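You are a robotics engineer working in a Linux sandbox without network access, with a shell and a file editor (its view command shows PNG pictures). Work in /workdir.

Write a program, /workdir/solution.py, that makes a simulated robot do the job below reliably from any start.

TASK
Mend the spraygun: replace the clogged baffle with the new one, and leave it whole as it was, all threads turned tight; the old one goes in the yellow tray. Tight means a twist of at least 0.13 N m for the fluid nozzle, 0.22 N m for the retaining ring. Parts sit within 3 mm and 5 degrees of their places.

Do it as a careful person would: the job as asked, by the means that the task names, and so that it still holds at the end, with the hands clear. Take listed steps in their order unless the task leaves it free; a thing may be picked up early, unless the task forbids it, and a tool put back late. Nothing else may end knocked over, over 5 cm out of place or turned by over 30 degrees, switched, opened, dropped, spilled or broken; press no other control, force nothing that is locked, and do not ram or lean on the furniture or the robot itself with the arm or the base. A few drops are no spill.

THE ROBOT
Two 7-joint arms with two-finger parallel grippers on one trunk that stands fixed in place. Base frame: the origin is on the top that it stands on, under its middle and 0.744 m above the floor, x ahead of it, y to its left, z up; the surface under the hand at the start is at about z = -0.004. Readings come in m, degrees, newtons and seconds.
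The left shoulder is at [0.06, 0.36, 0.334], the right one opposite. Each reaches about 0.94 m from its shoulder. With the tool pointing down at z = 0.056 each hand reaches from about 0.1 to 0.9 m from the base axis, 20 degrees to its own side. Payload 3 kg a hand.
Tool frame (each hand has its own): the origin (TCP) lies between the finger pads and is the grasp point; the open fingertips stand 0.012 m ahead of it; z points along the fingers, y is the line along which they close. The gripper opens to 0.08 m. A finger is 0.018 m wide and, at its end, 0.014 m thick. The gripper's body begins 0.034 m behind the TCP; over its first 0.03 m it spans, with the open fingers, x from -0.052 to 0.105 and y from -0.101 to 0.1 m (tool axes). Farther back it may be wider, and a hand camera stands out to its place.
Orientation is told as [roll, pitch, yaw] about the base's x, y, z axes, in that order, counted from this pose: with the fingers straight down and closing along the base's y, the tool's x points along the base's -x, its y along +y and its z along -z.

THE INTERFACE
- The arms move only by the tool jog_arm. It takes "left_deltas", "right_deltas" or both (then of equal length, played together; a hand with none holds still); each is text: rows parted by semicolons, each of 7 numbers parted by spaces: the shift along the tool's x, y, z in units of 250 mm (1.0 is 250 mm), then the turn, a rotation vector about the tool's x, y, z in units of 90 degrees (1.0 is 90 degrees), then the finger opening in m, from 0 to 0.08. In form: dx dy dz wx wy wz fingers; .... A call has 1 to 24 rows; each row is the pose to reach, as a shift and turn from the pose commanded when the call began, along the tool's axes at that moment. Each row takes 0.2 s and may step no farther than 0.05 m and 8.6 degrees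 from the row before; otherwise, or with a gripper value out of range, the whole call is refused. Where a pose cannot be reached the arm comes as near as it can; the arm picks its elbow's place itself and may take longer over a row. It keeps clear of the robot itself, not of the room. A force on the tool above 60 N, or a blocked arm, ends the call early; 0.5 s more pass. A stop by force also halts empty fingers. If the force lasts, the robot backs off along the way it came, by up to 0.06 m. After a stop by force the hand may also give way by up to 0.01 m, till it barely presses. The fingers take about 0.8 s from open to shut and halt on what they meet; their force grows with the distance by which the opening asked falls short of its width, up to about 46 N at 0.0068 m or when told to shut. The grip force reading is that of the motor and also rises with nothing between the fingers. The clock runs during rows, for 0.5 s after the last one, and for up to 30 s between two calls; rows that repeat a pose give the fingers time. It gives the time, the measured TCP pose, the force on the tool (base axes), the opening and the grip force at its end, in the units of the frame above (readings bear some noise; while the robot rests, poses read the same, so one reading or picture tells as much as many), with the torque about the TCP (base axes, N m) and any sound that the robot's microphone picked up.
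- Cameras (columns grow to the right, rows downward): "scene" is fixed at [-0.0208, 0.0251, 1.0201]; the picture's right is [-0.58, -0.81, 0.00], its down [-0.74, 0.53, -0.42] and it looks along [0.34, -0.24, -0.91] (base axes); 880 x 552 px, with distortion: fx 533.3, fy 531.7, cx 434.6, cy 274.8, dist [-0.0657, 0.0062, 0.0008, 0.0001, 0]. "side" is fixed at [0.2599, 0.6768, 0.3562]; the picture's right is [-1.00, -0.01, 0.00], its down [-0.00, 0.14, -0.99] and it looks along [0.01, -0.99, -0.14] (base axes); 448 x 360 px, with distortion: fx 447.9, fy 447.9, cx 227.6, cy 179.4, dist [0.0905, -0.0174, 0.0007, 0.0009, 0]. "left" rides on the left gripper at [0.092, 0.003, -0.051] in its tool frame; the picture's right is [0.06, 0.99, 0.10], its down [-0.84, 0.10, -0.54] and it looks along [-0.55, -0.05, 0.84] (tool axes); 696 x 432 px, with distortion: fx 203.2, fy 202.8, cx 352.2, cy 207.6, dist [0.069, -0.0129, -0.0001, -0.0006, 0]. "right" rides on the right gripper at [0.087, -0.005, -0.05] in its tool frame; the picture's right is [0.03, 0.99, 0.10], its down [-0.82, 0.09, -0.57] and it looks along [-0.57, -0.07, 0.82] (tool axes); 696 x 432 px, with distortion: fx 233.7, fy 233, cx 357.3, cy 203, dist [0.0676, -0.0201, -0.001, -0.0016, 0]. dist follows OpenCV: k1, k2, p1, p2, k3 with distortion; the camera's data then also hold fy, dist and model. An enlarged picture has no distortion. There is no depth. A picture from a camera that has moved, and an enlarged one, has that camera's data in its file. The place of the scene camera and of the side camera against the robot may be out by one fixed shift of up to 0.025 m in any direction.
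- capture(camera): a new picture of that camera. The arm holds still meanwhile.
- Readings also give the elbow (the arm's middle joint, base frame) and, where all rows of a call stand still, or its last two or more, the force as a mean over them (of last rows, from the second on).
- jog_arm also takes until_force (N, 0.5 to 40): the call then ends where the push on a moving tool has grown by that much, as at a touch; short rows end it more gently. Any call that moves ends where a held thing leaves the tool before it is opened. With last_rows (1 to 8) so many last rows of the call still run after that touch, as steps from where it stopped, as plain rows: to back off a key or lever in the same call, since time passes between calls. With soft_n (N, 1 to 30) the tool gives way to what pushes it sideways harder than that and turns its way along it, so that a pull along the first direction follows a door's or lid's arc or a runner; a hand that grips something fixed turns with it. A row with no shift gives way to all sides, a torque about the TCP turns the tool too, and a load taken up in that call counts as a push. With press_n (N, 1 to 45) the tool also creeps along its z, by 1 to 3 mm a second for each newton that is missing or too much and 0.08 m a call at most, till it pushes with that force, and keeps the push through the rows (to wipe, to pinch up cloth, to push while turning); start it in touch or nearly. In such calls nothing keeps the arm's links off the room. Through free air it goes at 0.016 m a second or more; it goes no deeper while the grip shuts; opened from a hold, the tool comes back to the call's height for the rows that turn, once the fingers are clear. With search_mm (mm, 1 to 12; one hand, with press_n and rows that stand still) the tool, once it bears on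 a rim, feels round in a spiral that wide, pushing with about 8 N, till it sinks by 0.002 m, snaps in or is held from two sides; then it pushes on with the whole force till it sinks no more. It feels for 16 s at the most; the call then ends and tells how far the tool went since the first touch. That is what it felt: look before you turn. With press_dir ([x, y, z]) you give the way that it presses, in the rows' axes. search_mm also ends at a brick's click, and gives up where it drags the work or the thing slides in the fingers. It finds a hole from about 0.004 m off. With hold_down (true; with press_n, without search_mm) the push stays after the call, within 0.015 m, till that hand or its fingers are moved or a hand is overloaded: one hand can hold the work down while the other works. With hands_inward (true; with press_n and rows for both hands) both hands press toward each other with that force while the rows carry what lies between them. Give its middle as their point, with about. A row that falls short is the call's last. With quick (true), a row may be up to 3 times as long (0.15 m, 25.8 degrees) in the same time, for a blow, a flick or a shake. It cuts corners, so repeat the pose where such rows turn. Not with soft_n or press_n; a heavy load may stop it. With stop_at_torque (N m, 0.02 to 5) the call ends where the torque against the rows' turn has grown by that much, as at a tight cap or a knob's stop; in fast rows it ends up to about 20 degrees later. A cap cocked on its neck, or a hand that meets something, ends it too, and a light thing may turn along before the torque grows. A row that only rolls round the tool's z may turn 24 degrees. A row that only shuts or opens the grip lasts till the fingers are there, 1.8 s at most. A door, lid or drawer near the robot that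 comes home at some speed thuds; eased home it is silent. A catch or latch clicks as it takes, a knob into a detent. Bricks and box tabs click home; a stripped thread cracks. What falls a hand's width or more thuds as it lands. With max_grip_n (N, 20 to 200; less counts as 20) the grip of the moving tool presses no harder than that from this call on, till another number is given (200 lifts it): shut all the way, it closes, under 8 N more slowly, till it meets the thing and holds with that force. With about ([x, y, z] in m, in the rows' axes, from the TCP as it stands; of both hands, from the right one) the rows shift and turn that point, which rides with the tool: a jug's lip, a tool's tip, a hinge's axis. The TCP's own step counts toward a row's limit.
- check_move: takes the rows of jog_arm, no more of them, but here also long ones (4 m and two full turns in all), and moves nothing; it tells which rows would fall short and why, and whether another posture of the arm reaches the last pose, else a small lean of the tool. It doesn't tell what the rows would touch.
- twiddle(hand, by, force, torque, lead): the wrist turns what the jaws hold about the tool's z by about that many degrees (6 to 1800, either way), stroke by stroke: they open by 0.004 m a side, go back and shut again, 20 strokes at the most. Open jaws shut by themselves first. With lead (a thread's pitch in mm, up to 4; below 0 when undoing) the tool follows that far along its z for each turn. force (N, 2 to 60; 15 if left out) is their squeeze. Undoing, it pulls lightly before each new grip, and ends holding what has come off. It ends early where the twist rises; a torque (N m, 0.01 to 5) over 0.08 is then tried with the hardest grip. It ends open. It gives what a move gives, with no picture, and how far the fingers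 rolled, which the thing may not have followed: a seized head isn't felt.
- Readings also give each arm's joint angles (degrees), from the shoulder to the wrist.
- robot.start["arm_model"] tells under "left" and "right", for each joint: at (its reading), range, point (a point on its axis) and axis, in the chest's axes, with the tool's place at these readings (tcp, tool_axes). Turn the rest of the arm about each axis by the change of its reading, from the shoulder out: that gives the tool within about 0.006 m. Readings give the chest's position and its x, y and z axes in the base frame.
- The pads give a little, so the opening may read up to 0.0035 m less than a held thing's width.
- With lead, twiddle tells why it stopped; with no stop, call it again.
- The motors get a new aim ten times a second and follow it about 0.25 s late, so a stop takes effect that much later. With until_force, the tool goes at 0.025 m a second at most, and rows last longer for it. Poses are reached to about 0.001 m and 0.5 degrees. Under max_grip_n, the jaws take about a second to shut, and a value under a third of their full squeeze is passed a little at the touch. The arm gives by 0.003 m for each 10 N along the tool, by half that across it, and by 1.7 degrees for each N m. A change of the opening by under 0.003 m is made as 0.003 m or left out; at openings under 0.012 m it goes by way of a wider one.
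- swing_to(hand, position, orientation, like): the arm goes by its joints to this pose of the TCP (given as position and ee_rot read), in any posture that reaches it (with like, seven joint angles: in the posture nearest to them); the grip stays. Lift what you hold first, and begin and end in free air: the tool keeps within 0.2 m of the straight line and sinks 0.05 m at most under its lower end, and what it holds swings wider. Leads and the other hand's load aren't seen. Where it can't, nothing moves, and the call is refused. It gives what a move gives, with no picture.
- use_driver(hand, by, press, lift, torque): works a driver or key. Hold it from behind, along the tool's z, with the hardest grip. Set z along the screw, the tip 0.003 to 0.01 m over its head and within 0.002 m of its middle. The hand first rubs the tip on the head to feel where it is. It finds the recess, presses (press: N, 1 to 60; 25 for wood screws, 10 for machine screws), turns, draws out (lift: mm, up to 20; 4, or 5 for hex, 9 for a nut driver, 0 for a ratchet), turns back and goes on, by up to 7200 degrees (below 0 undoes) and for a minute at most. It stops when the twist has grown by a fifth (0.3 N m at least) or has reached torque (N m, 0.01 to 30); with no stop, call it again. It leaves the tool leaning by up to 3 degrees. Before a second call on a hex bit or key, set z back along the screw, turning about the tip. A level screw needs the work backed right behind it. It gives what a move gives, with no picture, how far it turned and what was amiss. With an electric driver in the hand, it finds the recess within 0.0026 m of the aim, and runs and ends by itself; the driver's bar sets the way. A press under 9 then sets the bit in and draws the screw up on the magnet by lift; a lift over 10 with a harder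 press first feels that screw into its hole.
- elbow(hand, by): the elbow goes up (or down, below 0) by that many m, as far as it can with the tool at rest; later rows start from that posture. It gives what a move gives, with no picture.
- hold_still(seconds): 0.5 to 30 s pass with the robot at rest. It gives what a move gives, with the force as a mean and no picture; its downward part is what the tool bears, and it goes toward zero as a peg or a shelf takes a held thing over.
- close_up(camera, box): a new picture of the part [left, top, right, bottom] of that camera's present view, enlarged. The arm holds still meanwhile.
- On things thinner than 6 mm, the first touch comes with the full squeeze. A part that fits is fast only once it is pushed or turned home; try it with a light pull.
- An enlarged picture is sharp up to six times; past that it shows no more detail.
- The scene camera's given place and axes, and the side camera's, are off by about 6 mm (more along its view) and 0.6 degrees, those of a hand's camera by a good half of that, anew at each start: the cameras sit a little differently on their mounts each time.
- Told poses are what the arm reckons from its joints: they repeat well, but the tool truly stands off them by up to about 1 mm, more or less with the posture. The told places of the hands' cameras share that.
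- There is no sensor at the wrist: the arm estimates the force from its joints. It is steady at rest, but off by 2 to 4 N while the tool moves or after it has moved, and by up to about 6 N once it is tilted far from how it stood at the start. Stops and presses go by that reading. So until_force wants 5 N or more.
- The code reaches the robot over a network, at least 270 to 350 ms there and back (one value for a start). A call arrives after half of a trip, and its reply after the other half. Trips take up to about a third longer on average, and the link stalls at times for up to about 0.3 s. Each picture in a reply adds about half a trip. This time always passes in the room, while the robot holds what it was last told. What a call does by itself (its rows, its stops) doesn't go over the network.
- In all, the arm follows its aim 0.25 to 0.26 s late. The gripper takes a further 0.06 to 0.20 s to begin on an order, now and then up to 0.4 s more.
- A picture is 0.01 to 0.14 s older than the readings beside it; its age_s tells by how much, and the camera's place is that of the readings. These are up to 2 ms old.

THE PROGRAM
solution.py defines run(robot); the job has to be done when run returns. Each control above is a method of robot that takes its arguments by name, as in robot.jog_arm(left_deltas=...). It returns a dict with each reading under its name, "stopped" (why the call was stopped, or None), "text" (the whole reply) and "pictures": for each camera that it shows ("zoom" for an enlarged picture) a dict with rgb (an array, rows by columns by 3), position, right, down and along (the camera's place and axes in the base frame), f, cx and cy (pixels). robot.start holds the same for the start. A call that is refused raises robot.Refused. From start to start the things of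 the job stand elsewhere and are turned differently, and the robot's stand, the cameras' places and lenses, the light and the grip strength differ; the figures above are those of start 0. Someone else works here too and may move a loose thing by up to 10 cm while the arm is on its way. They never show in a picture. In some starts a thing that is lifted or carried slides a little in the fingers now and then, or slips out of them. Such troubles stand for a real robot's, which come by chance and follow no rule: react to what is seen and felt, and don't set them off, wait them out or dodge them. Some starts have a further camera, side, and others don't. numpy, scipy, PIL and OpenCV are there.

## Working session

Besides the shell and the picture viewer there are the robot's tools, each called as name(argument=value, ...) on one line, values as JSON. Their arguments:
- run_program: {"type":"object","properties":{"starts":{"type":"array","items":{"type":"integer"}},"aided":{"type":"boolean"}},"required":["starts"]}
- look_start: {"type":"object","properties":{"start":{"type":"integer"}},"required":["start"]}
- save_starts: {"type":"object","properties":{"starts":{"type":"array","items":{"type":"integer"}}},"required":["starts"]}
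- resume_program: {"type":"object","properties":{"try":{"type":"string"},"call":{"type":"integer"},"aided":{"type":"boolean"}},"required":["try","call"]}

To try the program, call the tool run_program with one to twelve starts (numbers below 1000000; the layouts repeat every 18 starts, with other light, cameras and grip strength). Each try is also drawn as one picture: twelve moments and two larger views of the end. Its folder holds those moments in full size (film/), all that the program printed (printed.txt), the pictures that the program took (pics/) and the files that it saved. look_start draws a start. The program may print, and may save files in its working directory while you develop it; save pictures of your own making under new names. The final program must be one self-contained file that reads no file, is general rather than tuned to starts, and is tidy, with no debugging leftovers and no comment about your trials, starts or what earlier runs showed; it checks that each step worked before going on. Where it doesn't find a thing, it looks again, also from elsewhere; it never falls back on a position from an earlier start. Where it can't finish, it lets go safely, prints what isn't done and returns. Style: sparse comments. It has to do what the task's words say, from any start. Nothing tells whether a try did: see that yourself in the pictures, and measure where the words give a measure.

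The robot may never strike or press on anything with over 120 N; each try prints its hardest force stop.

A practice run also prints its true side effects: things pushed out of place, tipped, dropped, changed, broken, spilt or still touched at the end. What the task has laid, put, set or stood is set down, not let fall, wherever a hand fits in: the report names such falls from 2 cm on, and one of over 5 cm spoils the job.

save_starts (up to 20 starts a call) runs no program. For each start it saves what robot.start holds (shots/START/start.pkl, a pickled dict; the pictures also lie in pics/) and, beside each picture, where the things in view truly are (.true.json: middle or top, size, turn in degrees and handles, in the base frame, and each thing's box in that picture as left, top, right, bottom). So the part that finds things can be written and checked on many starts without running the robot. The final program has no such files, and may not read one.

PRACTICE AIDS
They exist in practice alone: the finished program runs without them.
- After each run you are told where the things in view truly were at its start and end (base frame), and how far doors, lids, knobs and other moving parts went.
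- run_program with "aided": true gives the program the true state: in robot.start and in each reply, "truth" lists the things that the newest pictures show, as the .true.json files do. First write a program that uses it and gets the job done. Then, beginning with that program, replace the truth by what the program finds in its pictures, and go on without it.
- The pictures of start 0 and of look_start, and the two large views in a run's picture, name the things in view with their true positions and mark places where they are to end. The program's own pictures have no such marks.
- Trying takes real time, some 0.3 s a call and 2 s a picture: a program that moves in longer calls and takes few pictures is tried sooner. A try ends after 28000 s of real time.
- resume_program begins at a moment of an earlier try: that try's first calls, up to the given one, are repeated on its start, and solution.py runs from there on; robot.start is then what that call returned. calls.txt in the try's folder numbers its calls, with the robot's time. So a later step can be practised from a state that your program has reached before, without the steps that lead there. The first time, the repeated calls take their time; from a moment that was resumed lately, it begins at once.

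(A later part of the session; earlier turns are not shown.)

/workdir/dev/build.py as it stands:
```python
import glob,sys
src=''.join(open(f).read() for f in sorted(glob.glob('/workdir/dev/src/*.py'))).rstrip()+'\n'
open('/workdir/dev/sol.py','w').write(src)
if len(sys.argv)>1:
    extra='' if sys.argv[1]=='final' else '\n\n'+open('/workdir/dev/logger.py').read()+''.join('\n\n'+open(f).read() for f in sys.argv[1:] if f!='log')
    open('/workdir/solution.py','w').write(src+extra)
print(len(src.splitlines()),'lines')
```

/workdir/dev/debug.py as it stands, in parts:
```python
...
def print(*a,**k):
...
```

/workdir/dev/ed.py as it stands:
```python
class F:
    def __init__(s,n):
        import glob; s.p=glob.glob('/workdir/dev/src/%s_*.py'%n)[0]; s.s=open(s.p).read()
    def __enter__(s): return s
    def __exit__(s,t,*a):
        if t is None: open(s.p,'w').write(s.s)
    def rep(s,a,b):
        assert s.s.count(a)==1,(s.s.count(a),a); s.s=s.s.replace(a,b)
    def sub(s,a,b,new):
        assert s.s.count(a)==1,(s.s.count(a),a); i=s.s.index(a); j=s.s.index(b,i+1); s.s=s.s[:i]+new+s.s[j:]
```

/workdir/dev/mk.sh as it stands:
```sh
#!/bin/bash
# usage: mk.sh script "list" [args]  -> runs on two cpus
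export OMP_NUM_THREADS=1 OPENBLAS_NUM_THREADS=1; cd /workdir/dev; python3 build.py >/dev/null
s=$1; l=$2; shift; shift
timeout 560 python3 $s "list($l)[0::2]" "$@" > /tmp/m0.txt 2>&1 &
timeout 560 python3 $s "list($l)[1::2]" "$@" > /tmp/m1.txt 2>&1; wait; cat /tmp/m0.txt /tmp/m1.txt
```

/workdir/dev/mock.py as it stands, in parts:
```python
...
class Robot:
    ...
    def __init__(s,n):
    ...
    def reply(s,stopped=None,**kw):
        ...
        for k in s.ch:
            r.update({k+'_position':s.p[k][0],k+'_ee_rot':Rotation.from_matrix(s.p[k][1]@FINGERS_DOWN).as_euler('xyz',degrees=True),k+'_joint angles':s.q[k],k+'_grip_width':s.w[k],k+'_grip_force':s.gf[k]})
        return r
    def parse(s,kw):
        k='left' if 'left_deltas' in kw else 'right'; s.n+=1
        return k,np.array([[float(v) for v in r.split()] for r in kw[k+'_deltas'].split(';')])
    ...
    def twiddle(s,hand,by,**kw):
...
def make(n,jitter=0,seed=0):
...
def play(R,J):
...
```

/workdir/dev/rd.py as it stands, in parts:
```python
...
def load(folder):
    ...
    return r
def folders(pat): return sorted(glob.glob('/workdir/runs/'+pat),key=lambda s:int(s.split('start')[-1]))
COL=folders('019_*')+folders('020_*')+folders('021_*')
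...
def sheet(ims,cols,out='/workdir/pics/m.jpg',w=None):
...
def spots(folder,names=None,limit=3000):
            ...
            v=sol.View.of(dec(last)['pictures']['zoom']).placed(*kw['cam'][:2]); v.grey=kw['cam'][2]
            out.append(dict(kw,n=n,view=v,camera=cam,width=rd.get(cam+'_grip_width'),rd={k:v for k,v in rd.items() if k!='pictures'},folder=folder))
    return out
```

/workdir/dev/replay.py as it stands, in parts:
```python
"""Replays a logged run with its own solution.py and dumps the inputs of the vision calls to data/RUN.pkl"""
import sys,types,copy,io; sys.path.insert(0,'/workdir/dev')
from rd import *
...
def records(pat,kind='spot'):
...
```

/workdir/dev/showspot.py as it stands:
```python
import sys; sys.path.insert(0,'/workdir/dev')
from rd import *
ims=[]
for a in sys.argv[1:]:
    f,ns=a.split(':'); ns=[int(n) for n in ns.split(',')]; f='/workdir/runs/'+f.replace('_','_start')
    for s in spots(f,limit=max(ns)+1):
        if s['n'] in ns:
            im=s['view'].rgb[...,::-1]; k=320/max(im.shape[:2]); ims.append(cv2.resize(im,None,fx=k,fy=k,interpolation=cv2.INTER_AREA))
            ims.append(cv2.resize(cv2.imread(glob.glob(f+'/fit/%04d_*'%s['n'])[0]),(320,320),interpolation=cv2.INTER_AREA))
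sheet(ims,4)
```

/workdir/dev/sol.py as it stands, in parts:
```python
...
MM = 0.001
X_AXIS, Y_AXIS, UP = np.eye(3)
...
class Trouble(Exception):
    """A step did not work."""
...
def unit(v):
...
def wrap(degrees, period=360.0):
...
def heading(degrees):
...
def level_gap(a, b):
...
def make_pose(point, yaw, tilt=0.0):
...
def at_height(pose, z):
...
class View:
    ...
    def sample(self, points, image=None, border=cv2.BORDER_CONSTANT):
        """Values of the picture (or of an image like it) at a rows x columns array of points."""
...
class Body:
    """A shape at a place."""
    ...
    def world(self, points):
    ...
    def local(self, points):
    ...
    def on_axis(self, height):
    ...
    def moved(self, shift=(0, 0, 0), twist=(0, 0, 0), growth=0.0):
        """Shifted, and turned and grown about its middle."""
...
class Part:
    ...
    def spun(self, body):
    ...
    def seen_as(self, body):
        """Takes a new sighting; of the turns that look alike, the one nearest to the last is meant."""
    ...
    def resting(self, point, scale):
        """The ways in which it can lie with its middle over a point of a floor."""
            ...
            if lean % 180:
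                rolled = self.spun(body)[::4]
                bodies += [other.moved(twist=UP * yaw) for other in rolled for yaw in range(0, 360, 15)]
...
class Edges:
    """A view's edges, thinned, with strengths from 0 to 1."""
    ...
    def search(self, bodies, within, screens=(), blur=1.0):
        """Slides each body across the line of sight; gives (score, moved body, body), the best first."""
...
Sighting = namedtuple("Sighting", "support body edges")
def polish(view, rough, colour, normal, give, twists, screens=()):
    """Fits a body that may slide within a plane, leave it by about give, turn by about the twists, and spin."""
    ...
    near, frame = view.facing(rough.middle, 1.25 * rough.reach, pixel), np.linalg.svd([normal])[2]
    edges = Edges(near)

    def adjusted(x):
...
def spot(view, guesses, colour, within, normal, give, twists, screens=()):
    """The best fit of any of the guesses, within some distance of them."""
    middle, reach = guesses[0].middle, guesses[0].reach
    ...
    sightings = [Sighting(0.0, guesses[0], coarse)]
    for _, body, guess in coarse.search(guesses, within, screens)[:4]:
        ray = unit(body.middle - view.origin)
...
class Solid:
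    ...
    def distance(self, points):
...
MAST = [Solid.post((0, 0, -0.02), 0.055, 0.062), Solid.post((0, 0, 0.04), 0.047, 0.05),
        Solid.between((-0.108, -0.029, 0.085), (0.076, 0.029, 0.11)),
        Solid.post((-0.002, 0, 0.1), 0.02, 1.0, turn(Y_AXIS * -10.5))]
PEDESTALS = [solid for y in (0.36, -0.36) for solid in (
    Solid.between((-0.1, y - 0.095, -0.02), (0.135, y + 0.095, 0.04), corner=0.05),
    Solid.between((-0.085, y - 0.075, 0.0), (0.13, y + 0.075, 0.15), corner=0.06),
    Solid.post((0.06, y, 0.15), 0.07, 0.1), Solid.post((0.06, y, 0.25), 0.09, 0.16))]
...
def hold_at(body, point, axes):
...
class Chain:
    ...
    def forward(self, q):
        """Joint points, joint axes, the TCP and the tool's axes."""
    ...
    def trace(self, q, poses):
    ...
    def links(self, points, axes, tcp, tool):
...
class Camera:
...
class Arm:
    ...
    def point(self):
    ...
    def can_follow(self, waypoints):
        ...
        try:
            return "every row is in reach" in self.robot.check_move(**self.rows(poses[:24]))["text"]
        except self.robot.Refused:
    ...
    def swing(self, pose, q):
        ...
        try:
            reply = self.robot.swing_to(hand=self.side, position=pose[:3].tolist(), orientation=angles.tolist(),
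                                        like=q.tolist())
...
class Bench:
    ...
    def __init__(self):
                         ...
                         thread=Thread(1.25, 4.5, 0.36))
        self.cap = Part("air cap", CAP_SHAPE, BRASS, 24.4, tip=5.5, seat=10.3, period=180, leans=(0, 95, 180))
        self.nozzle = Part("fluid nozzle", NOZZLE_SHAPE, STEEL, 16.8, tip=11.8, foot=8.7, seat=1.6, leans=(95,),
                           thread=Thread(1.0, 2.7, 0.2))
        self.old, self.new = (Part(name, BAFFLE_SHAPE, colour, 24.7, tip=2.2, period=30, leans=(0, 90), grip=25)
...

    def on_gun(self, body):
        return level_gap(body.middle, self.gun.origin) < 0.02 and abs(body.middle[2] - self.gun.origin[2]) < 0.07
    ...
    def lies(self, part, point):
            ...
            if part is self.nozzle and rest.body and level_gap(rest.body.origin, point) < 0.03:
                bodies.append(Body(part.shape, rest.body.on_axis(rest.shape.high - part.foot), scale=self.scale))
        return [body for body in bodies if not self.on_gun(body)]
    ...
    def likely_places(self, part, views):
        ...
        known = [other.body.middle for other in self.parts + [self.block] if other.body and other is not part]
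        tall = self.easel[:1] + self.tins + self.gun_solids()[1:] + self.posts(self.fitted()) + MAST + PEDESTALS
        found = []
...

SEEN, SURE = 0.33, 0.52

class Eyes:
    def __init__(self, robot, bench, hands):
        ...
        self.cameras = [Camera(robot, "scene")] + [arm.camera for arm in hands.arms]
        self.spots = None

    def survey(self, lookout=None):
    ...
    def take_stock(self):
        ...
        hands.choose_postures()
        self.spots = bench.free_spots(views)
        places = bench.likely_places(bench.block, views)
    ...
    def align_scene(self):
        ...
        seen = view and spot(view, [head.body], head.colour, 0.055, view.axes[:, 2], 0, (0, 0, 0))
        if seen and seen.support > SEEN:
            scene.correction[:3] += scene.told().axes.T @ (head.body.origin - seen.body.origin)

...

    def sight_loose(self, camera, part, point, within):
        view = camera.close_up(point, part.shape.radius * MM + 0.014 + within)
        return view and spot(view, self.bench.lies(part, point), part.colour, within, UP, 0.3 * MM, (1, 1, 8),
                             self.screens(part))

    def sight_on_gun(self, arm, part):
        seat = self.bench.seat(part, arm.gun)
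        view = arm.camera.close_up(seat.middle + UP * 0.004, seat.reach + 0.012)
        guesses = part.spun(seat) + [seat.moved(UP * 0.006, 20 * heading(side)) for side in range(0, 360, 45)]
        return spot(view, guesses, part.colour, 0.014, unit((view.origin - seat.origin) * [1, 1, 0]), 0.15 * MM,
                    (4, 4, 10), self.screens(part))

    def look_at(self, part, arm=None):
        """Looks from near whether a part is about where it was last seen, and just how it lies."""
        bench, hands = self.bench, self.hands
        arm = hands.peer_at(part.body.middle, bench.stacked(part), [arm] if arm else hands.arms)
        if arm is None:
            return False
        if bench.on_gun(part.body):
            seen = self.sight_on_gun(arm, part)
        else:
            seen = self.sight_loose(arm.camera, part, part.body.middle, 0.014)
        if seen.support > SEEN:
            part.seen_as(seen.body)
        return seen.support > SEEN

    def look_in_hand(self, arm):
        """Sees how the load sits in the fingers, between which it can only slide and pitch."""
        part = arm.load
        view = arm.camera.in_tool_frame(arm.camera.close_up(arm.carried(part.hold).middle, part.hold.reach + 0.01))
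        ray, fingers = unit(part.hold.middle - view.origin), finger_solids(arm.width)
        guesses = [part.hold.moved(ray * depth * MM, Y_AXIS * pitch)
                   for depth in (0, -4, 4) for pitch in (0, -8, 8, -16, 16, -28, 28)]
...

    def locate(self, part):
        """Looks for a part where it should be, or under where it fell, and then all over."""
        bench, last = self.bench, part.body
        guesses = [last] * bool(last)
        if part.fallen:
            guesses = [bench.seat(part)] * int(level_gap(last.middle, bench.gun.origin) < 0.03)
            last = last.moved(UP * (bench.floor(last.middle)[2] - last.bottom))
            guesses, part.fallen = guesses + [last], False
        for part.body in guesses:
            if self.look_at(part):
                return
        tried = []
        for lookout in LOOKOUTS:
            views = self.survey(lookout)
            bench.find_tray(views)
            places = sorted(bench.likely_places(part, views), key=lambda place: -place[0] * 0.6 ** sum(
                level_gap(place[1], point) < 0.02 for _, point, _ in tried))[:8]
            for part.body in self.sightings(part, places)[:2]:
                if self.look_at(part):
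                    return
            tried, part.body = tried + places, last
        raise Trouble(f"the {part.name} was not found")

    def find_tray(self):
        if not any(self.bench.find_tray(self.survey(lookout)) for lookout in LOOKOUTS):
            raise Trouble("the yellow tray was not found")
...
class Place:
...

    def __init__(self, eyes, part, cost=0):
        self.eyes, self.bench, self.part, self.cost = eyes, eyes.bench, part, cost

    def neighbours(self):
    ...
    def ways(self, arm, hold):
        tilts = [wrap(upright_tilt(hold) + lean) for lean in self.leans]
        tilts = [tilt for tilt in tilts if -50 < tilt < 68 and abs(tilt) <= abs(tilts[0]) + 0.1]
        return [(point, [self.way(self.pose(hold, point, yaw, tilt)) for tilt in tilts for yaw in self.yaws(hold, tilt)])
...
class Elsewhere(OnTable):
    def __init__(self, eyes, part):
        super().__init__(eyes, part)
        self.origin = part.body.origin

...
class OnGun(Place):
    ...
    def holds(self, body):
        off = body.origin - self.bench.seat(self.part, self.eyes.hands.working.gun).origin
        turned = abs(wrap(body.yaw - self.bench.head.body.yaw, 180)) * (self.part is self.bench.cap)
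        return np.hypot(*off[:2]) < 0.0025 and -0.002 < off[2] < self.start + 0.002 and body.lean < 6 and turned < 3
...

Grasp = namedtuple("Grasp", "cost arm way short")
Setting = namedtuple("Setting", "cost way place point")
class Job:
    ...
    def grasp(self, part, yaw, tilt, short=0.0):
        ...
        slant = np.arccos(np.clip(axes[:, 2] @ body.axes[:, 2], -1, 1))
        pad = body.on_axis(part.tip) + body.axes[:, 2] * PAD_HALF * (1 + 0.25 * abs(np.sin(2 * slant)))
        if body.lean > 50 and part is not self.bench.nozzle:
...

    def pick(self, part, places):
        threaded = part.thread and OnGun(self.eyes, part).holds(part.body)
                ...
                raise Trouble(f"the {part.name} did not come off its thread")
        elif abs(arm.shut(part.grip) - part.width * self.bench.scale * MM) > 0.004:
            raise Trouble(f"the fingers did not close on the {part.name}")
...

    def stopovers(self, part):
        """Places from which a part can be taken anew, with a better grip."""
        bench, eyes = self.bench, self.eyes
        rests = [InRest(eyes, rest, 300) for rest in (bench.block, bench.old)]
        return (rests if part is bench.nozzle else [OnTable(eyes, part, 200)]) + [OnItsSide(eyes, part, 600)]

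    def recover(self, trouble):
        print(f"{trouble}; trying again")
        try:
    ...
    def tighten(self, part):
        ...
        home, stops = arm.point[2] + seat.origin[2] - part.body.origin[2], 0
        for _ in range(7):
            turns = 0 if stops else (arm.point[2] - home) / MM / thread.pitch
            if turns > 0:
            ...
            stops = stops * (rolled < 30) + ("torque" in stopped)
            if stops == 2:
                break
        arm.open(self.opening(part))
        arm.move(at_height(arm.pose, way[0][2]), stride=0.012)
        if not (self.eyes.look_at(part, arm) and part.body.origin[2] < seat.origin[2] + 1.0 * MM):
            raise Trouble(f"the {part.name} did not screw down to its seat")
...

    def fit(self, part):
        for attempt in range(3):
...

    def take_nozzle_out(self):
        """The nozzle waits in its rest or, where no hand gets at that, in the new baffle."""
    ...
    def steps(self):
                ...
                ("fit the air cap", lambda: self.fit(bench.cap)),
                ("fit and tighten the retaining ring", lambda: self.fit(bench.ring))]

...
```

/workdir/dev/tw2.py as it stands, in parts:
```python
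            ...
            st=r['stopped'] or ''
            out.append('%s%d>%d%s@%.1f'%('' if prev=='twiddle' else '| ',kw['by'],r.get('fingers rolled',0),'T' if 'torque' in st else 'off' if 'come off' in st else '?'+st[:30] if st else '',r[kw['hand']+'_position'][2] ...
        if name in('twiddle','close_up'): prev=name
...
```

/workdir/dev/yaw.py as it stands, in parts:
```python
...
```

```bash
cd /workdir/dev && python3 - <<'E'
from ed import F
with F('c') as f:
    f.rep('    edges = Edges(near)\n','    edges = Edges(near, contrast=0.01)\n')
    f.rep('"""The best fit of any of the guesses, within some distance of them."""','"""The best fit of any of the guesses, within some distance of them. The first guess is the likeliest."""')
    f.rep('''    for _, body, guess in coarse.search(guesses, within, screens)[:4]:''','''    alike = [guess for guess in guesses if guess.axes[:, 2] @ guesses[0].axes[:, 2] > 0.999]
    for _, body, guess in coarse.search(guesses, within, screens)[:4] + coarse.search(alike, 0.002, screens)[:1]:''')
with F('e') as f:
    f.rep("bodies.append(Body(part.shape, rest.body.on_axis(rest.shape.high - part.foot), scale=self.scale))","bodies.insert(0, Body(part.shape, rest.body.on_axis(rest.shape.high - part.foot), scale=self.scale))")
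E
python3 build.py; cat > /tmp/a.py <<'E'
import sys; sys.path.insert(0,'/workdir/dev')
from replay import *; import sol; from sol import *
ims=[]
for k,r in enumerate(records('030_start0','survey')):
    B=r['bench']
    if k not in(1,3,4,5): continue
    P=B.likely_places(B.nozzle,r['views']); t=np.array([.363,.082,0])
    print(r['n'],[(j,i,round(float(h),2)) for j,(h,p,i) in enumerate(P) if level_gap(p,t)<.02],'top',[round(float(p[0]),2) for p in P[:8]])
    if k>=3:
      for i,v in enumerate(r['views']):
        G=plan_grid((.33,.05),.16,.22,B.table+.01); im=cv2.resize(v.sample(G)[...,::-1],None,fx=2,fy=2,interpolation=cv2.INTER_CUBIC)
        for j,(h,p,ii) in enumerate(P[:12]):
            if ii==i: cv2.putText(im,str(j),tuple(((p-G[0,0])[1::-1]/.001).astype(int)),0,.4,(0,0,255))
        ims.append(im)
    if k==5: break
sheet(ims,3)
E
python3 /tmp/a.py
```

```text
2057 lines
59 [] top [0.77, 0.77, 0.75, 0.59, 0.59, 0.57, 0.56, 0.56]
154 [(4, 0, 0.64), (9, 2, 0.54), (20, 1, 0.43)] top [0.77, 0.77, 0.76, 0.68, 0.64, 0.59, 0.59, 0.58]
167 [(3, 2, 0.67), (7, 0, 0.64), (11, 1, 0.61)] top [0.79, 0.79, 0.79, 0.67, 0.66, 0.65, 0.65, 0.64]
180 [(9, 1, 0.69), (10, 2, 0.67), (11, 0, 0.66)] top [0.79, 0.79, 0.79, 0.79, 0.78, 0.78, 0.78, 0.78]
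```

View /workdir/pics/m.jpg

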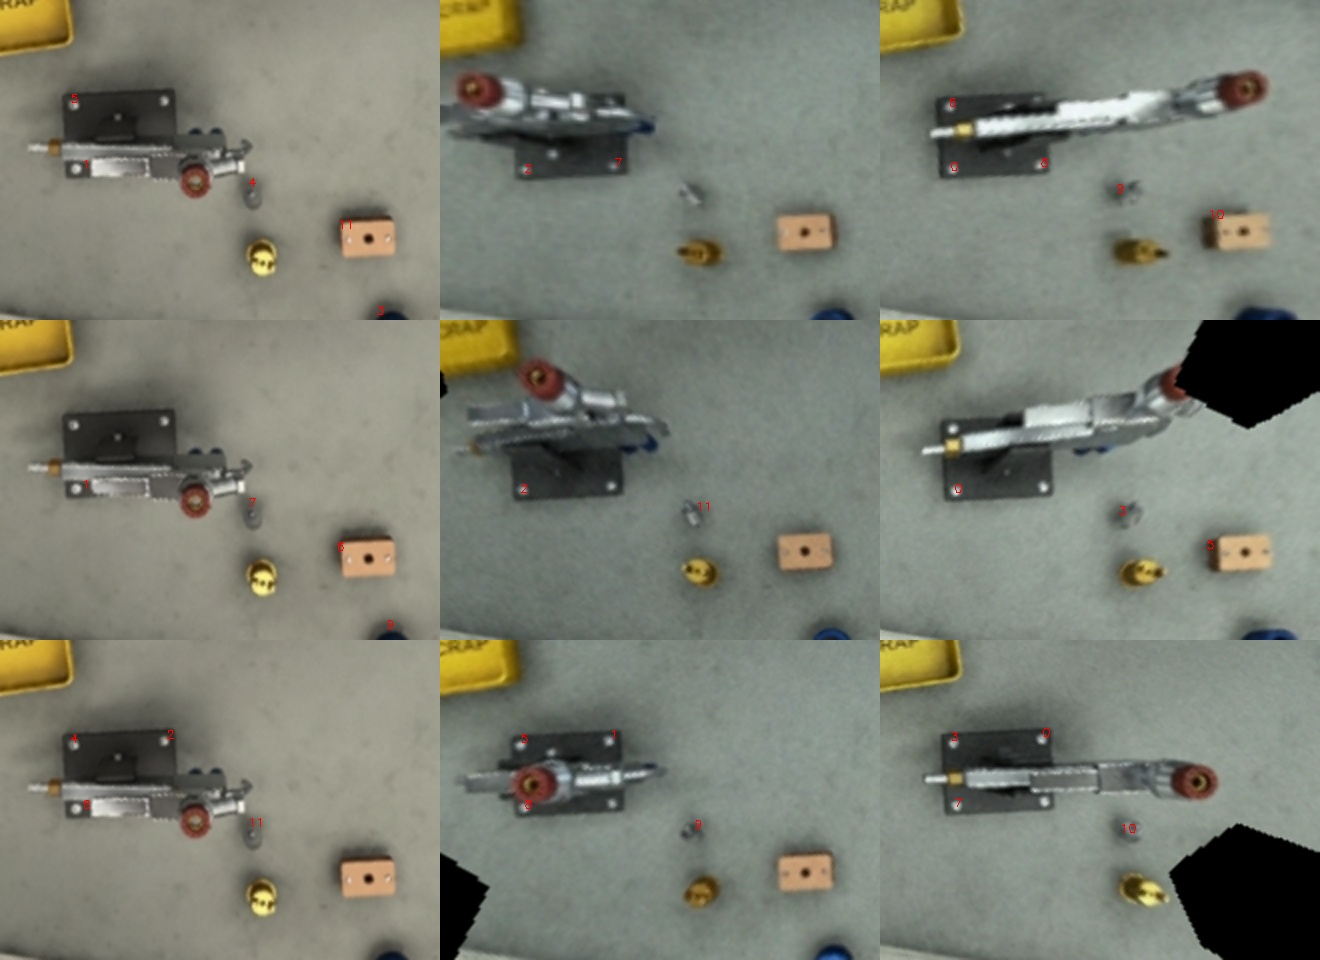

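```bash
cd /workdir && cat > dev/calls.py <<'E'
import sys; sys.path.insert(0,'/workdir/dev')
from rd import *
f='/workdir/runs/'+sys.argv[1].replace('_','_start'); a,b=int(sys.argv[2]),int(sys.argv[3]); names=sys.argv[4:]; n=-1; last={}
mm=lambda v:' '.join('%.1f'%(x*1000) for x in v)
for name,kw,r in load(f):
    if name=='note': continue
    n+=1
    if not a<=n<=b or not isinstance(r,dict) or name=='check_move': continue
    s='left' if 'left_deltas' in kw or 'left' in (kw.get('hand'),kw.get('camera')) else 'right'; o=''
    if name in('jog_arm','twiddle','swing_to'):
        o='%s %s | %s w%.1f g%.0f F%s %s'%(s[0],mm(r[s+'_position']),' '.join('%.0f'%x for x in r[s+'_ee_rot']),r[s+'_grip_width']*1000,r[s+'_grip_force'],','.join('%.0f'%x for x in r[s+'_force']),(r['stopped'] or '')[:22])
    for t in r.get('truth') or []:
        d=(t.get('centre'),t.get('yaw'),t.get('tilt'))
        if t['name'] in names and last.get(t['name'])!=d: last[t['name']]=d; o+=' <%s %s>'%(t['name'][:4],d)
    if o: print(n,name[:4],o)
E
python3 dev/calls.py 030_0 136 146 "fluid nozzle"; grep -B5 -A8 "did not close" runs/030_start2/debug.txt | cut -c1-150; python3 dev/calls.py 030_2 178 188 baffle;  grep -B5 -A4 "did not close" runs/030_start8/debug.txt | cut -c1-150
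```

```text
136 jog_ l 299.0 25.8 161.9 | 0 0 -105 w30.1 g0 F0,1,1  <flui ([0.299, 0.026, 0.15], 149.0, 0)>
137 twid l 299.3 25.4 169.0 | 0 -0 86 w16.4 g46 F0,-0,-0 it has come off its th <flui ([0.299, 0.026, 0.158], -23.0, 0)>
138 jog_ l 299.7 25.4 234.8 | 0 -0 86 w16.4 g46 F0,1,-1  <flui ([0.3, 0.026, 0.223], -23.0, 1)>
139 clos  <flui ([0.3, 0.026, 0.223], -23.0, 0)>
141 jog_ l 335.9 86.2 234.5 | -0 -0 28 w0.0 g15 F-1,-1,0 stopped in row 9 (left <flui ([0.363, 0.082, 0.007], -84.0, 133)>
142 jog_ l 336.0 86.2 234.4 | -0 -0 28 w30.1 g0 F-0,-0,0 
143 jog_ l 335.5 86.7 294.5 | -0 -0 28 w30.1 g0 F0,0,-0 
145 jog_ l 336.2 85.9 140.8 | -0 0 -90 w30.1 g0 F-0,0,0 
[174] ## done: put the clogged baffle in the tray
[177] sight_loose baffle sup 0.77 o [308.6 -17.2  -5.2] d [-0.4 -0.9 -0.1] lean 0.9 yaw 18.1 s 1.009 rng 0.21 n 27 t 0.4
[180] reach_for new baffle left 85 0.004 [ 313.9  -16.1   11.9 -170.   -26. ] [  39.4   21.1    8.3  133.1   27.8   44.  -145.7] t 3.4
[181] sight_loose baffle sup 0.63 o [309.  -16.9  -5. ] d [0.4 0.2 0.1] lean 0.2 yaw 20.4 s 1.009 rng 0.16 n 27 t 0.5
[185] shut left w 0.0 30.7 [314.5 -15.9  11.4]
[185] ## the fingers did not close on the new baffle; trying again
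[188] sight_loose baffle sup 0.02 o [270.1 -34.7   7.4] d [-38.9 -17.8  12.5] lean 90.0 yaw 0.2 s 1.009 rng 0.20 n 27 t 0.4
[196] find_tray True (array([ 130., -122.,    7.]), 160) t 1.4
[197] sight_loose baffle sup 0.74 o [383.6 -57.4  -5. ] d [-0.4  0.6  0. ] lean 0.8 yaw 20.0 s 1.009 rng 1.08 n 27 t 0.4
[202] sight_loose baffle sup 0.66 o [379.7 -57.4  -5.1] d [-4.  -0.1 -0. ] lean 0.1 yaw 20.0 s 1.009 rng 0.16 n 27 t 0.4
[206] reach_for new baffle left 3 0.0 [ 379.7  -57.4    9.2 -165.     0. ] [  43.6   22.9    8.2  131.8   -7.9   25.6 -106.9]
[207] sight_loose baffle sup 0.67 o [379.7 -57.5  -5. ] d [-0. -0.  0.] lean 0.1 yaw 20.1 s 1.009 rng 0.17 n 27 t 0.4
[213] shut left w 24.2 23.5 [379.7 -57.4   9.1]
[215] look_in_hand baffle sup 0.49 o [-1.9 -0.1 15.7] d [-1.6 -0.1  1.5] lean -0.5 yaw -5.3 s 1.009 rng 0.12 n 21 t 0.3
180 jog_ l 335.8 -12.1 73.0 | 0 -26 -170 w38.4 g0 F0,-0,-4  <baff ([0.309, -0.017, -0.001], -147.0, 0)>
182 jog_ l 335.5 -12.0 73.1 | 0 -26 -170 w38.4 g0 F0,-0,-4 
183 jog_ l 313.8 -15.8 27.8 | 0 -26 -170 w38.4 g0 F-1,0,-3  <baff ([0.381, -0.057, -0.001], -145.0, 0)>
184 jog_ l 314.5 -15.9 11.4 | 0 -26 -170 w38.4 g0 F1,1,-4 
185 jog_ l 314.5 -15.9 11.4 | 0 -26 -170 w0.0 g31 F1,1,-4 
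186 jog_ l 314.5 -15.9 11.4 | 0 -26 -170 w30.1 g0 F1,1,-3 
187 jog_ l 340.4 -10.9 65.8 | 0 -26 -170 w30.1 g0 F-0,-0,-3 
[265] ## done: fit the air cap
[268] sight_loose ring sup 0.57 o [296.4 101.4  -6.9] d [ 0.2 -0.   0.7] lean 0.6 yaw -1.8 s 1.102 rng 0.15 n 26 t 0.6
[271] reach_for retaining ring left 0 0.0 [296.2 101.3  17.3 -90.    0. ] [ -8.7   4.3  52.3 164.2 -14.7  13.6 -32.2]
[272] sight_loose ring sup 0.58 o [296.3 101.6  -7. ] d [0.1 0.3 0.6] lean 0.5 yaw -1.6 s 1.102 rng 0.16 n 26 t 0.6
[278] shut left w 0.0 29.6 [295.9 101.3  17.1]
[278] ## the fingers did not close on the retaining ring; trying again
[281] sight_loose ring sup 0.03 o [269.2  91.   13.8] d [-27.1 -10.6  21.3] lean 90.0 yaw 60.1 s 1.102 rng 0.15 n 26 t 0.6
[289] find_tray True (array([ 114. , -160. ,    4.4]), 4) t 1.2
[290] sight_loose ring sup 0.67 o [243.6  73.2  -7.5] d [-4.4 -2.8  0.1] lean 0.6 yaw -2.0 s 1.102 rng 1.08 n 26 t 0.6
[295] sight_loose ring sup 0.59 o [242.9  68.8  -7.1] d [-0.6 -4.3  0.5] lean 0.6 yaw -1.3 s 1.102 rng 0.15 n 26 t 0.6
```

```bash
cd /workdir/dev; cat > /tmp/a.py <<'E'
import sys; sys.path.insert(0,'/workdir/dev')
from mock import *
R,J,B=make(10); H=J.hands; arm=H.arms[1]; C=arm.chain; C.limits[3,1]=190
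pose=make_pose((.078,-.092,.150),75); q=C.trace(np.array([40.3, -48.4, 65.7, 174.6, 61.6, 50.4, -28.8]),[pose]*3)[-1].q
for i in range(9):
    p=C.trace(q,[pose]*3)[-1]; print(p.q.round(1),p.links[2].mean(0),H.slack(arm,[p],B.solids(B.parts)))
    pts,ax,tcp,_=C.forward(p.q); n=np.linalg.svd(np.vstack([np.cross(ax,tcp-pts).T,ax.T]))[2][-1]; q=p.q+n*np.sign(n[4])*8
E
python3 /tmp/a.py; python3 - <<'E'
import sys; sys.path.insert(0,'/workdir/dev')
from rd import *
n=-1;q=None
for name,kw,r in load('/workdir/runs/030_start10'):
    if name=='note' or not isinstance(r,dict): continue
    if name=='twiddle': print(q,'->',r['right_joint angles'][3],r['fingers rolled'],r.get('strokes'))
    q=r.get('right_joint angles',q)
E
```

```text
[ 40.  -48.2  65.7 174.5  61.5  50.7 -28.5] [-0.151 -0.439  0.57 ] [0.015]
[ 37.6 -52.2  69.  174.   64.9  54.5 -30.6] [-0.17  -0.44   0.551] [0.016]
[ 35.4 -56.6  71.8 173.6  68.   58.8 -32.5] [-0.189 -0.441  0.53 ] [0.016]
[ 33.6 -61.3  74.4 173.2  71.   63.3 -34.1] [-0.206 -0.441  0.506] [0.017]
[ 32.  -66.2  76.6 172.9  73.7  68.  -35.5] [-0.221 -0.441  0.479] [0.015]
[ 30.7 -71.3  78.6 172.6  76.2  72.9 -36.7] [-0.234 -0.44   0.451] [0.012]
[ 29.5 -76.5  80.3 172.3  78.6  78.  -37.8] [-0.245 -0.439  0.421] [0.01]
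[ 28.6 -81.9  81.9 172.1  80.8  83.1 -38.6] [-0.252 -0.437  0.39 ] [0.009]
[ 27.8 -87.3  83.3 172.   83.   88.3 -39.2] [-0.257 -0.435  0.359] [0.007]
[36.3, -54.9, 70.4, 173.8, 66.6, 57.2, -32.0] -> 174.0 -234.0 8
[40.4, -46.6, 64.0, 174.0, 58.9, 49.8, -209.8] -> 173.8 -299.0 7
[43.2, -41.9, 59.2, 173.8, 52.2, 46.5, -208.9] -> 173.8 -360.0 6
[29.1, -78.8, 79.9, 172.1, 78.4, 80.4, -37.8] -> 173.7 -336.0 6
[39.8, -48.6, 64.2, 173.7, 59.2, 52.0, -209.3] -> 173.6 -160.0 2
[34.4, -62.8, 71.6, 173.1, 68.5, 65.1, -33.3] -> 173.7 -373.0 9
[39.7, -52.0, 64.0, 173.7, 59.4, 55.5, -203.7] -> 173.7 -301.0 7
[41.7, -48.7, 60.9, 173.7, 55.4, 52.9, -208.9] -> 173.7 -421.0 7
[37.9, -57.0, 67.2, 173.8, 63.6, 59.4, -30.5] -> 173.4 900.0 7
[36.4, -58.7, 70.0, 173.4, 65.6, 60.9, -30.4] -> 173.5 2.0 2
[36.5, -58.8, 69.6, 173.5, 65.8, 61.0, -22.3] -> 173.7 60.0 3
[36.9, -58.8, 69.8, 173.7, 66.0, 60.5, 37.2] -> 173.5 2.0 2
[36.6, -59.1, 70.1, 173.5, 66.0, 61.0, 46.1] -> 173.5 1.0 2
[36.9, -55.6, 69.1, 173.7, 65.1, 58.1, -30.8] -> 173.9 900.0 7
[36.7, -55.0, 70.1, 173.9, 66.4, 57.1, -30.9] -> 173.6 261.0 3
[35.7, -56.2, 71.4, 173.6, 67.6, 58.4, 48.4] -> 174.6 155.0 3
[40.3, -48.4, 65.7, 174.6, 61.6, 50.5, -8.8] -> 174.6 0.0 3
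[40.3, -48.4, 65.7, 174.6, 61.6, 50.4, -8.8] -> 174.6 0.0 3
[40.3, -48.4, 65.7, 174.6, 61.6, 50.4, -8.8] -> 174.6 0.0 3
[40.3, -48.4, 65.7, 174.6, 61.6, 50.4, -8.8] -> 174.6 0.0 3
```

```bash
cd /workdir/dev && python3 - <<'E'
from ed import F
with F('b') as f:
    f.rep("rolled = self.spun(body)[::4]","rolled = self.spun(body)[::3]")
with F('e') as f:
    f.rep('period=180, leans=(0, 95, 180))','period=180,\n                        leans=(0, 95, 135, 180))')
    f.rep('''seat=1.6, leans=(95,),
                           thread=''','''seat=1.6,
                           leans=(95, 133, 53), thread=''')
    f.rep("tall = self.easel[:1] + self.tins + self.gun_solids()[1:] + self.posts(self.fitted()) + MAST + PEDESTALS",
          "tall = (self.easel[:1] + self.tins + self.gun_solids()[1:] + MAST + PEDESTALS\n                + self.posts(other for other in self.parts if other is not part))")
    f.rep('''    def on_gun(self, body):''','''    def cap_turn(self, body):
        return wrap(body.yaw - self.head.body.yaw, 180)

    def on_gun(self, body):''')
with F('g') as f:
    f.sub('    def sight_loose(self','    def look_in_hand','''    def sight_loose(self, camera, part, point, within):
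        view, screens = camera.close_up(point, part.shape.radius * MM + 0.014 + within), self.screens(part)
        if view is None:
            return Sighting(0.0, None, None)
        flat = spot(view, self.bench.lies(part, point), part.colour, within, UP, 0.3 * MM, (1, 1, 8), screens)
        propped = polish(view, flat.body, part.colour, UP, 0.003, (8, 8, 8), screens)
        return propped if propped.support > max(flat.support, SEEN) + 0.08 else flat

    def sight_on_gun(self, arm, part):
        seat = self.bench.seat(part, arm.gun)
        view = arm.camera.close_up(seat.middle + UP * 0.004, seat.reach + 0.012)
        guesses = part.spun(seat) + [seat.moved(UP * 0.006, 20 * heading(side)) for side in range(0, 360, 45)]
        guesses += [seat.moved(UP * part.thread.length * MM)] if part.thread else []
        return spot(view, guesses, part.colour, 0.014, unit((view.origin - seat.origin) * [1, 1, 0]), 0.15 * MM,
                    (4, 4, 10), self.screens(part))

    def look_at(self, part, arm=None, within=0.014):
        """Looks from near whether a part is about where it was last seen, and just how it lies."""
        bench, hands = self.bench, self.hands
        arm = hands.peer_at(part.body.middle, bench.stacked(part), [arm] if arm else hands.arms)
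        if arm is None:
            return False
        if bench.on_gun(part.body):
            seen = self.sight_on_gun(arm, part)
        else:
            seen = self.sight_loose(arm.camera, part, part.body.middle, within)
        if seen.support < FAINT or seen.support < SEEN and np.linalg.norm(seen.body.middle - part.body.middle) > 0.003:
            return False
        part.seen_as(seen.body)
        return True

''')
    f.rep('SEEN, SURE = 0.33, 0.52','FAINT, SEEN, SURE = 0.27, 0.34, 0.52')
    f.rep("if seen and seen.support > SEEN:\n                found","if seen.support > FAINT:\n                found")
    f.rep("        self.spots = None\n","        self.spots = self.first_views = None\n")
    f.rep("self.spots = bench.free_spots(views)","self.spots, self.first_views = bench.free_spots(views), views")
    f.sub('    def locate(self','    def find_tray(self)','''    def locate(self, part):
        """Looks for a part where it should be, or under where it fell, and then all over."""
        bench, last = self.bench, part.body
        guesses = [(last, 0.014)] * bool(last)
        if part.fallen:
            guesses = [(bench.seat(part), 0.014)] * int(level_gap(last.middle, bench.gun.origin) < 0.03)
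            last = last.moved(UP * (bench.floor(last.middle)[2] - last.bottom))
            guesses, part.fallen = guesses + [(last, 0.04)], False
        for part.body, within in guesses:
            if self.look_at(part, within=within):
                return
        tried = bench.likely_places(part, self.first_views)[:20] if last else []
        for lookout in [None] * bool(last) + LOOKOUTS:
            views = self.survey(lookout)
            if lookout:
                bench.find_tray(views)
            places = sorted(bench.likely_places(part, views), key=lambda place: -place[0] * 0.6 ** sum(
                level_gap(place[1], point) < 0.015 for _, point, _ in tried))[:8 if lookout else 3]
            for part.body in self.sightings(part, places)[:2]:
                if self.look_at(part, within=0.02):
                    return
            tried, part.body = tried + places * bool(lookout), last
        raise Trouble(f"the {part.name} was not found")

''')
    f.rep("if -50 < tilt < 68 and","if abs(tilt) < 88 and")
    f.rep("turned = abs(wrap(body.yaw - self.bench.head.body.yaw, 180)) *","turned = abs(self.bench.cap_turn(body)) *")
    f.rep('''    def __init__(self, eyes, part):
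        super().__init__(eyes, part)
        self.start''','''    def __init__(self, eyes, part, cost=0):
        super().__init__(eyes, part, cost)
        self.start''')
    f.rep('''        pad = body.on_axis(part.tip) + body''','''        tip = CAP_OVER_RING if part is self.bench.cap and self.bench.ring in self.bench.fitted() else part.tip
        pad = body.on_axis(tip) + body''')
    f.rep('Grasp = namedtuple(','CAP_OVER_RING = 13.0\nGrasp = namedtuple(')
    f.sub('    def pick(self','        elif abs(arm.shut','''    def recentre(self, arm, part, pose):
        """Gives the wrist room again for the strokes of a twiddle."""
        arm.open(self.opening(part))
        arm.move(at_height(pose, arm.point[2]), stride=0.004)

    def unscrew(self, arm, part, pose):
        for _ in range(10):
            rolled, stopped = arm.twiddle(by=-1800, force=60, lead=-part.thread.pitch)
            if "come off" in stopped:
                return
            if arm.point[2] > pose[2] + (part.thread.length + 4) * MM:
                break
            if rolled < 500:
                self.recentre(arm, part, pose)
        raise Trouble(f"the {part.name} did not come off its thread")

    def pick(self, part, places):
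        threaded = part.thread and OnGun(self.eyes, part).holds(part.body)
        arm, way = self.close_in(part, places, (0,) if threaded else TILTS)
        hold = hold_at(part.body, arm.point, arm.axes)
        if threaded:
            self.unscrew(arm, part, way[2])
''')
    f.sub('    def stopovers(self','    def recover','''    def stopovers(self, part):
        """Places from which a part can be taken anew, with a better grip."""
        bench, eyes = self.bench, self.eyes
        rests = [InRest(eyes, rest, 300) for rest in (bench.block, bench.old)]
        return ((rests if part is bench.nozzle else [OnTable(eyes, part, 200)])
                + [OnGun(eyes, part, 300), OnItsSide(eyes, part, 600)])

''')
    f.rep('''            if stops == 2:
                break
''','''            if stops == 2:
                break
            if "no room" in stopped:
                self.recentre(arm, part, way[2])
''')
    f.rep('''        if not (self.eyes.look_at(part, arm) and part.body.origin[2] < seat''','''        part.body = seat
        if not (self.eyes.look_at(part, arm) and part.body.origin[2] < seat''')
    f.rep("for _ in range(7):\n            turns","for _ in range(9):\n            turns")
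    f.sub('    def fit(self, part):','    def take_nozzle_out','''    def cap_is_square(self):
        cap = self.bench.cap
        if not self.eyes.look_at(cap):
            raise Trouble("the air cap is not seen under the ring")
        return abs(self.bench.cap_turn(cap.body)) < 3

    def square_cap(self):
        """The ring can drag the air cap round; its horns have to point as they did."""
        cap = self.bench.cap
        for _ in range(3):
            if self.cap_is_square():
                return
            arm, way = self.close_in(cap, [], (0,))
            arm.shut(cap.grip)
            arm.move(make_pose(way[2][:3], way[2][3] - self.bench.cap_turn(cap.body)))
            arm.open(self.opening(cap))
            arm.move(at_height(arm.pose, way[0][2]), stride=0.012)

    def fit(self, part):
        for _ in range(3):
            self.bring(part, OnGun(self.eyes, part))
            try:
                if part is self.bench.ring:
                    self.square_cap()
                if part.thread:
                    self.tighten(part)
                if part is not self.bench.ring or self.cap_is_square():
                    return
            except self.troubles as trouble:
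                self.recover(trouble)
        raise Trouble(f"the {part.name} does not sit as it should")

''')
    f.rep('''("fit and tighten the retaining ring", lambda: self.fit(bench.ring))]''','''("fit and tighten the retaining ring", lambda: self.fit(bench.ring)),
                ("see that the clogged baffle is in the tray", lambda: self.bring(bench.old, InTray(eyes, bench.old)))]''')
E
python3 build.py
cat > t_drop.py <<'E'
import sys; sys.path.insert(0,'/workdir/dev')
from mock import *
def scenario(seed,verbose=False):
    rng=np.random.default_rng(seed); n=seed%18; R,J,B=make(n); J.ATTEMPTS=6
    name=['ring','cap','nozzle','old','new'][seed//18%5]; part=getattr(B,name); out=[]
    lean=rng.choice(part.leans,p={'ring':[.5,.3,.2],'cap':[.3,.5,.15,.05],'nozzle':[.5,.45,.05]}.get(name,[.8,.2]))
    def drop(q):
        while True:
            p=B.gun.origin+[*rng.normal(0,.06,2),0]; c=[b for b in q.resting(B.floor(p),B.scale) if abs(b.lean-lean)<1]; b=c[rng.integers(len(c))]
            if p[0]>-.01 and min(s.distance(b.world(b.shape.skin)+UP*.001).min() for s in B.solids([q])+MAST+PEDESTALS)>0: out.append(B.gun.local(p)[:2].round()); return b
    grab=R.grab
    def g(k):
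        grab(k)
        if R.held[1] is part and not out: R.drops[R.picks]=drop; R.log.clear()
    R.grab=g
    steps=J.steps(); keep={'ring':[0,2,9],'cap':[0,2,3,8],'nozzle':[0,2,3,4],'old':[0,2,3,4,5],'new':[0,2,3,4,5,6]}[name]; J.steps=lambda:[steps[i] for i in keep]
    ok,said,t=play(R,J)
    if not ok or verbose or len(R.log)>7: print(seed,n,name,lean,out,'OK' if ok else 'FAIL','cpu %.0f'%t,''.join(R.log)[:200],[s[:44] for s in said[1:2]],flush=True)
    else: print('.',end='',flush=True)
if __name__=='__main__':
    for seed in eval(sys.argv[1]): scenario(seed,len(sys.argv)>2)
E
./mk.sh t_drop.py "range(0,72,2)" v
```

```text
2109 lines
0 0 ring 90 [array([-23., -31.])] FAIL cpu 4  ['no way was found to take the retaining ring;']
4 4 ring 180 [array([-78.,  53.])] OK cpu 8  rin:l(14,48)>OnItsSide(-74,-26) rin:l(-75,-18)>OnItsSide(-89,-17) rin:l(-90,-10)>OnItsSide(-104,-9) rin:l(-105,10)>OnGun(-135,-80) rin:l(-119,0) []
8 8 ring 0 [array([ 74., -73.])] OK cpu 3  rin:l(0,-10)>OnGun(-105,-10) rin:l(-105,0) []
12 12 ring 0 [array([ 6., 73.])] OK cpu 3  rin:l(-120,-10)>OnGun(-119,-10) rin:l(-120,0) []
16 16 ring 90 [array([-61.,  33.])] OK cpu 4  rin:l(0,10)>OnItsSide(-90,9) rin:l(90,30)>OnGun(-104,-59) rin:l(-105,0) []
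20 2 cap 0 [array([-78.,  78.])] OK cpu 3  cap:l(-120,0)>OnGun(-235,0) []
24 6 cap 95 [array([-61.,  27.])] FAIL cpu 3  ['no way was found to take the air cap; trying']
28 10 cap 135 [array([-68.,  -5.])] FAIL cpu 4  ['no way was found to take the air cap; trying']
32 14 cap 0 [array([ 2., 40.])] OK cpu 5  cap:r*(185,-26)>OnGun(50,-26) []
36 0 nozzle 95 [array([-4., 67.])] OK cpu 2  []
40 4 nozzle 133 [array([ -6., -74.])] OK cpu 4  []
44 8 nozzle 95 [array([-18.,   6.])] OK cpu 2  []
48 12 nozzle 95 [array([41., 66.])] OK cpu 5  []
52 16 nozzle 133 [array([-39.,  16.])] OK cpu 2  []
56 2 old 0 [array([-105.,   27.])] OK cpu 5  clo:l(30,10)>InTray(-119,9) []
60 6 old 0 [array([  32., -111.])] OK cpu 12  clo:r(180,-10)>InTray(90,-10) []
64 10 old 90 [array([-84.,   3.])] FAIL cpu 7  ['no way was found to take the clogged baffle;']
68 14 old 0 [array([-37.,  46.])] OK cpu 9  clo:l(-165,-26)>InTray(-150,-25) []
2 2 ring 0 [array([ 22., -33.])] OK cpu 4  rin:l(-185,15)>OnGun(-105,14) rin:l(-105,0) []
6 6 ring 90 [array([-170.,   15.])] OK cpu 3  rin:l(-135,10)>OnGun(-120,-79) rin:l(-119,0) []
10 10 ring 180 [array([-49.,  38.])] FAIL cpu 20  ['no way was found to take the retaining ring;']
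14 14 ring 180 [array([  16., -155.])] FAIL cpu 12  ['no way was found to take the retaining ring;']
18 0 cap 95 [array([-44., -65.])] OK cpu 3  cap:l(-195,40)>OnGun(-131,-55) []
22 4 cap 95 [array([ 13., -99.])] OK cpu 6  cap:l(15,10)>OnGun(-94,-84) []
26 8 cap 95 [array([ -63., -165.])] FAIL cpu 7  cap:l*(-210,-26)>OnItsSide(-104,-31) cap:l(-105,-26)>OnItsSide(-105,-31) cap:l(-105,-26)>OnItsSide(-104,-31) cap:l(-104,-26)>OnItsSide(-105,-31) cap:l(-105,-26)>OnItsSide(-104,-31) cap:l(-105,-26)>On ['stopped: the air cap could not be brought to']
30 12 cap 0 [array([-113.,   74.])] OK cpu 5  cap:l(-90,10)>OnGun(-245,9) []
34 16 cap 0 [array([-143.,  -79.])] OK cpu 3  cap:r(150,0)>OnGun(57,0) []
38 2 nozzle 95 [array([-15.,   9.])] OK cpu 2  []
42 6 nozzle 133 [array([ 14., 128.])] OK cpu 7  []
46 10 nozzle 133 [array([ -9., -72.])] OK cpu 5  []
50 14 nozzle 133 [array([-36., -25.])] OK cpu 2  []
54 0 old 0 [array([-75.,  -8.])] OK cpu 6  clo:l(-210,20)>InTray(-195,19) []
58 4 old 0 [array([ 95., -73.])] FAIL cpu 18  ['no way was found to take the clogged baffle;']
62 8 old 0 [array([ 26., -81.])] OK cpu 4  clo:l(0,0)>InTray(-119,0) []
66 12 old 90 [array([  2., -41.])] FAIL cpu 29  ['no way was found to take the clogged baffle;']
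70 16 old 0 [array([-49., -60.])] OK cpu 9  clo:l(-59,-10)>InTray(-135,-10) []
```

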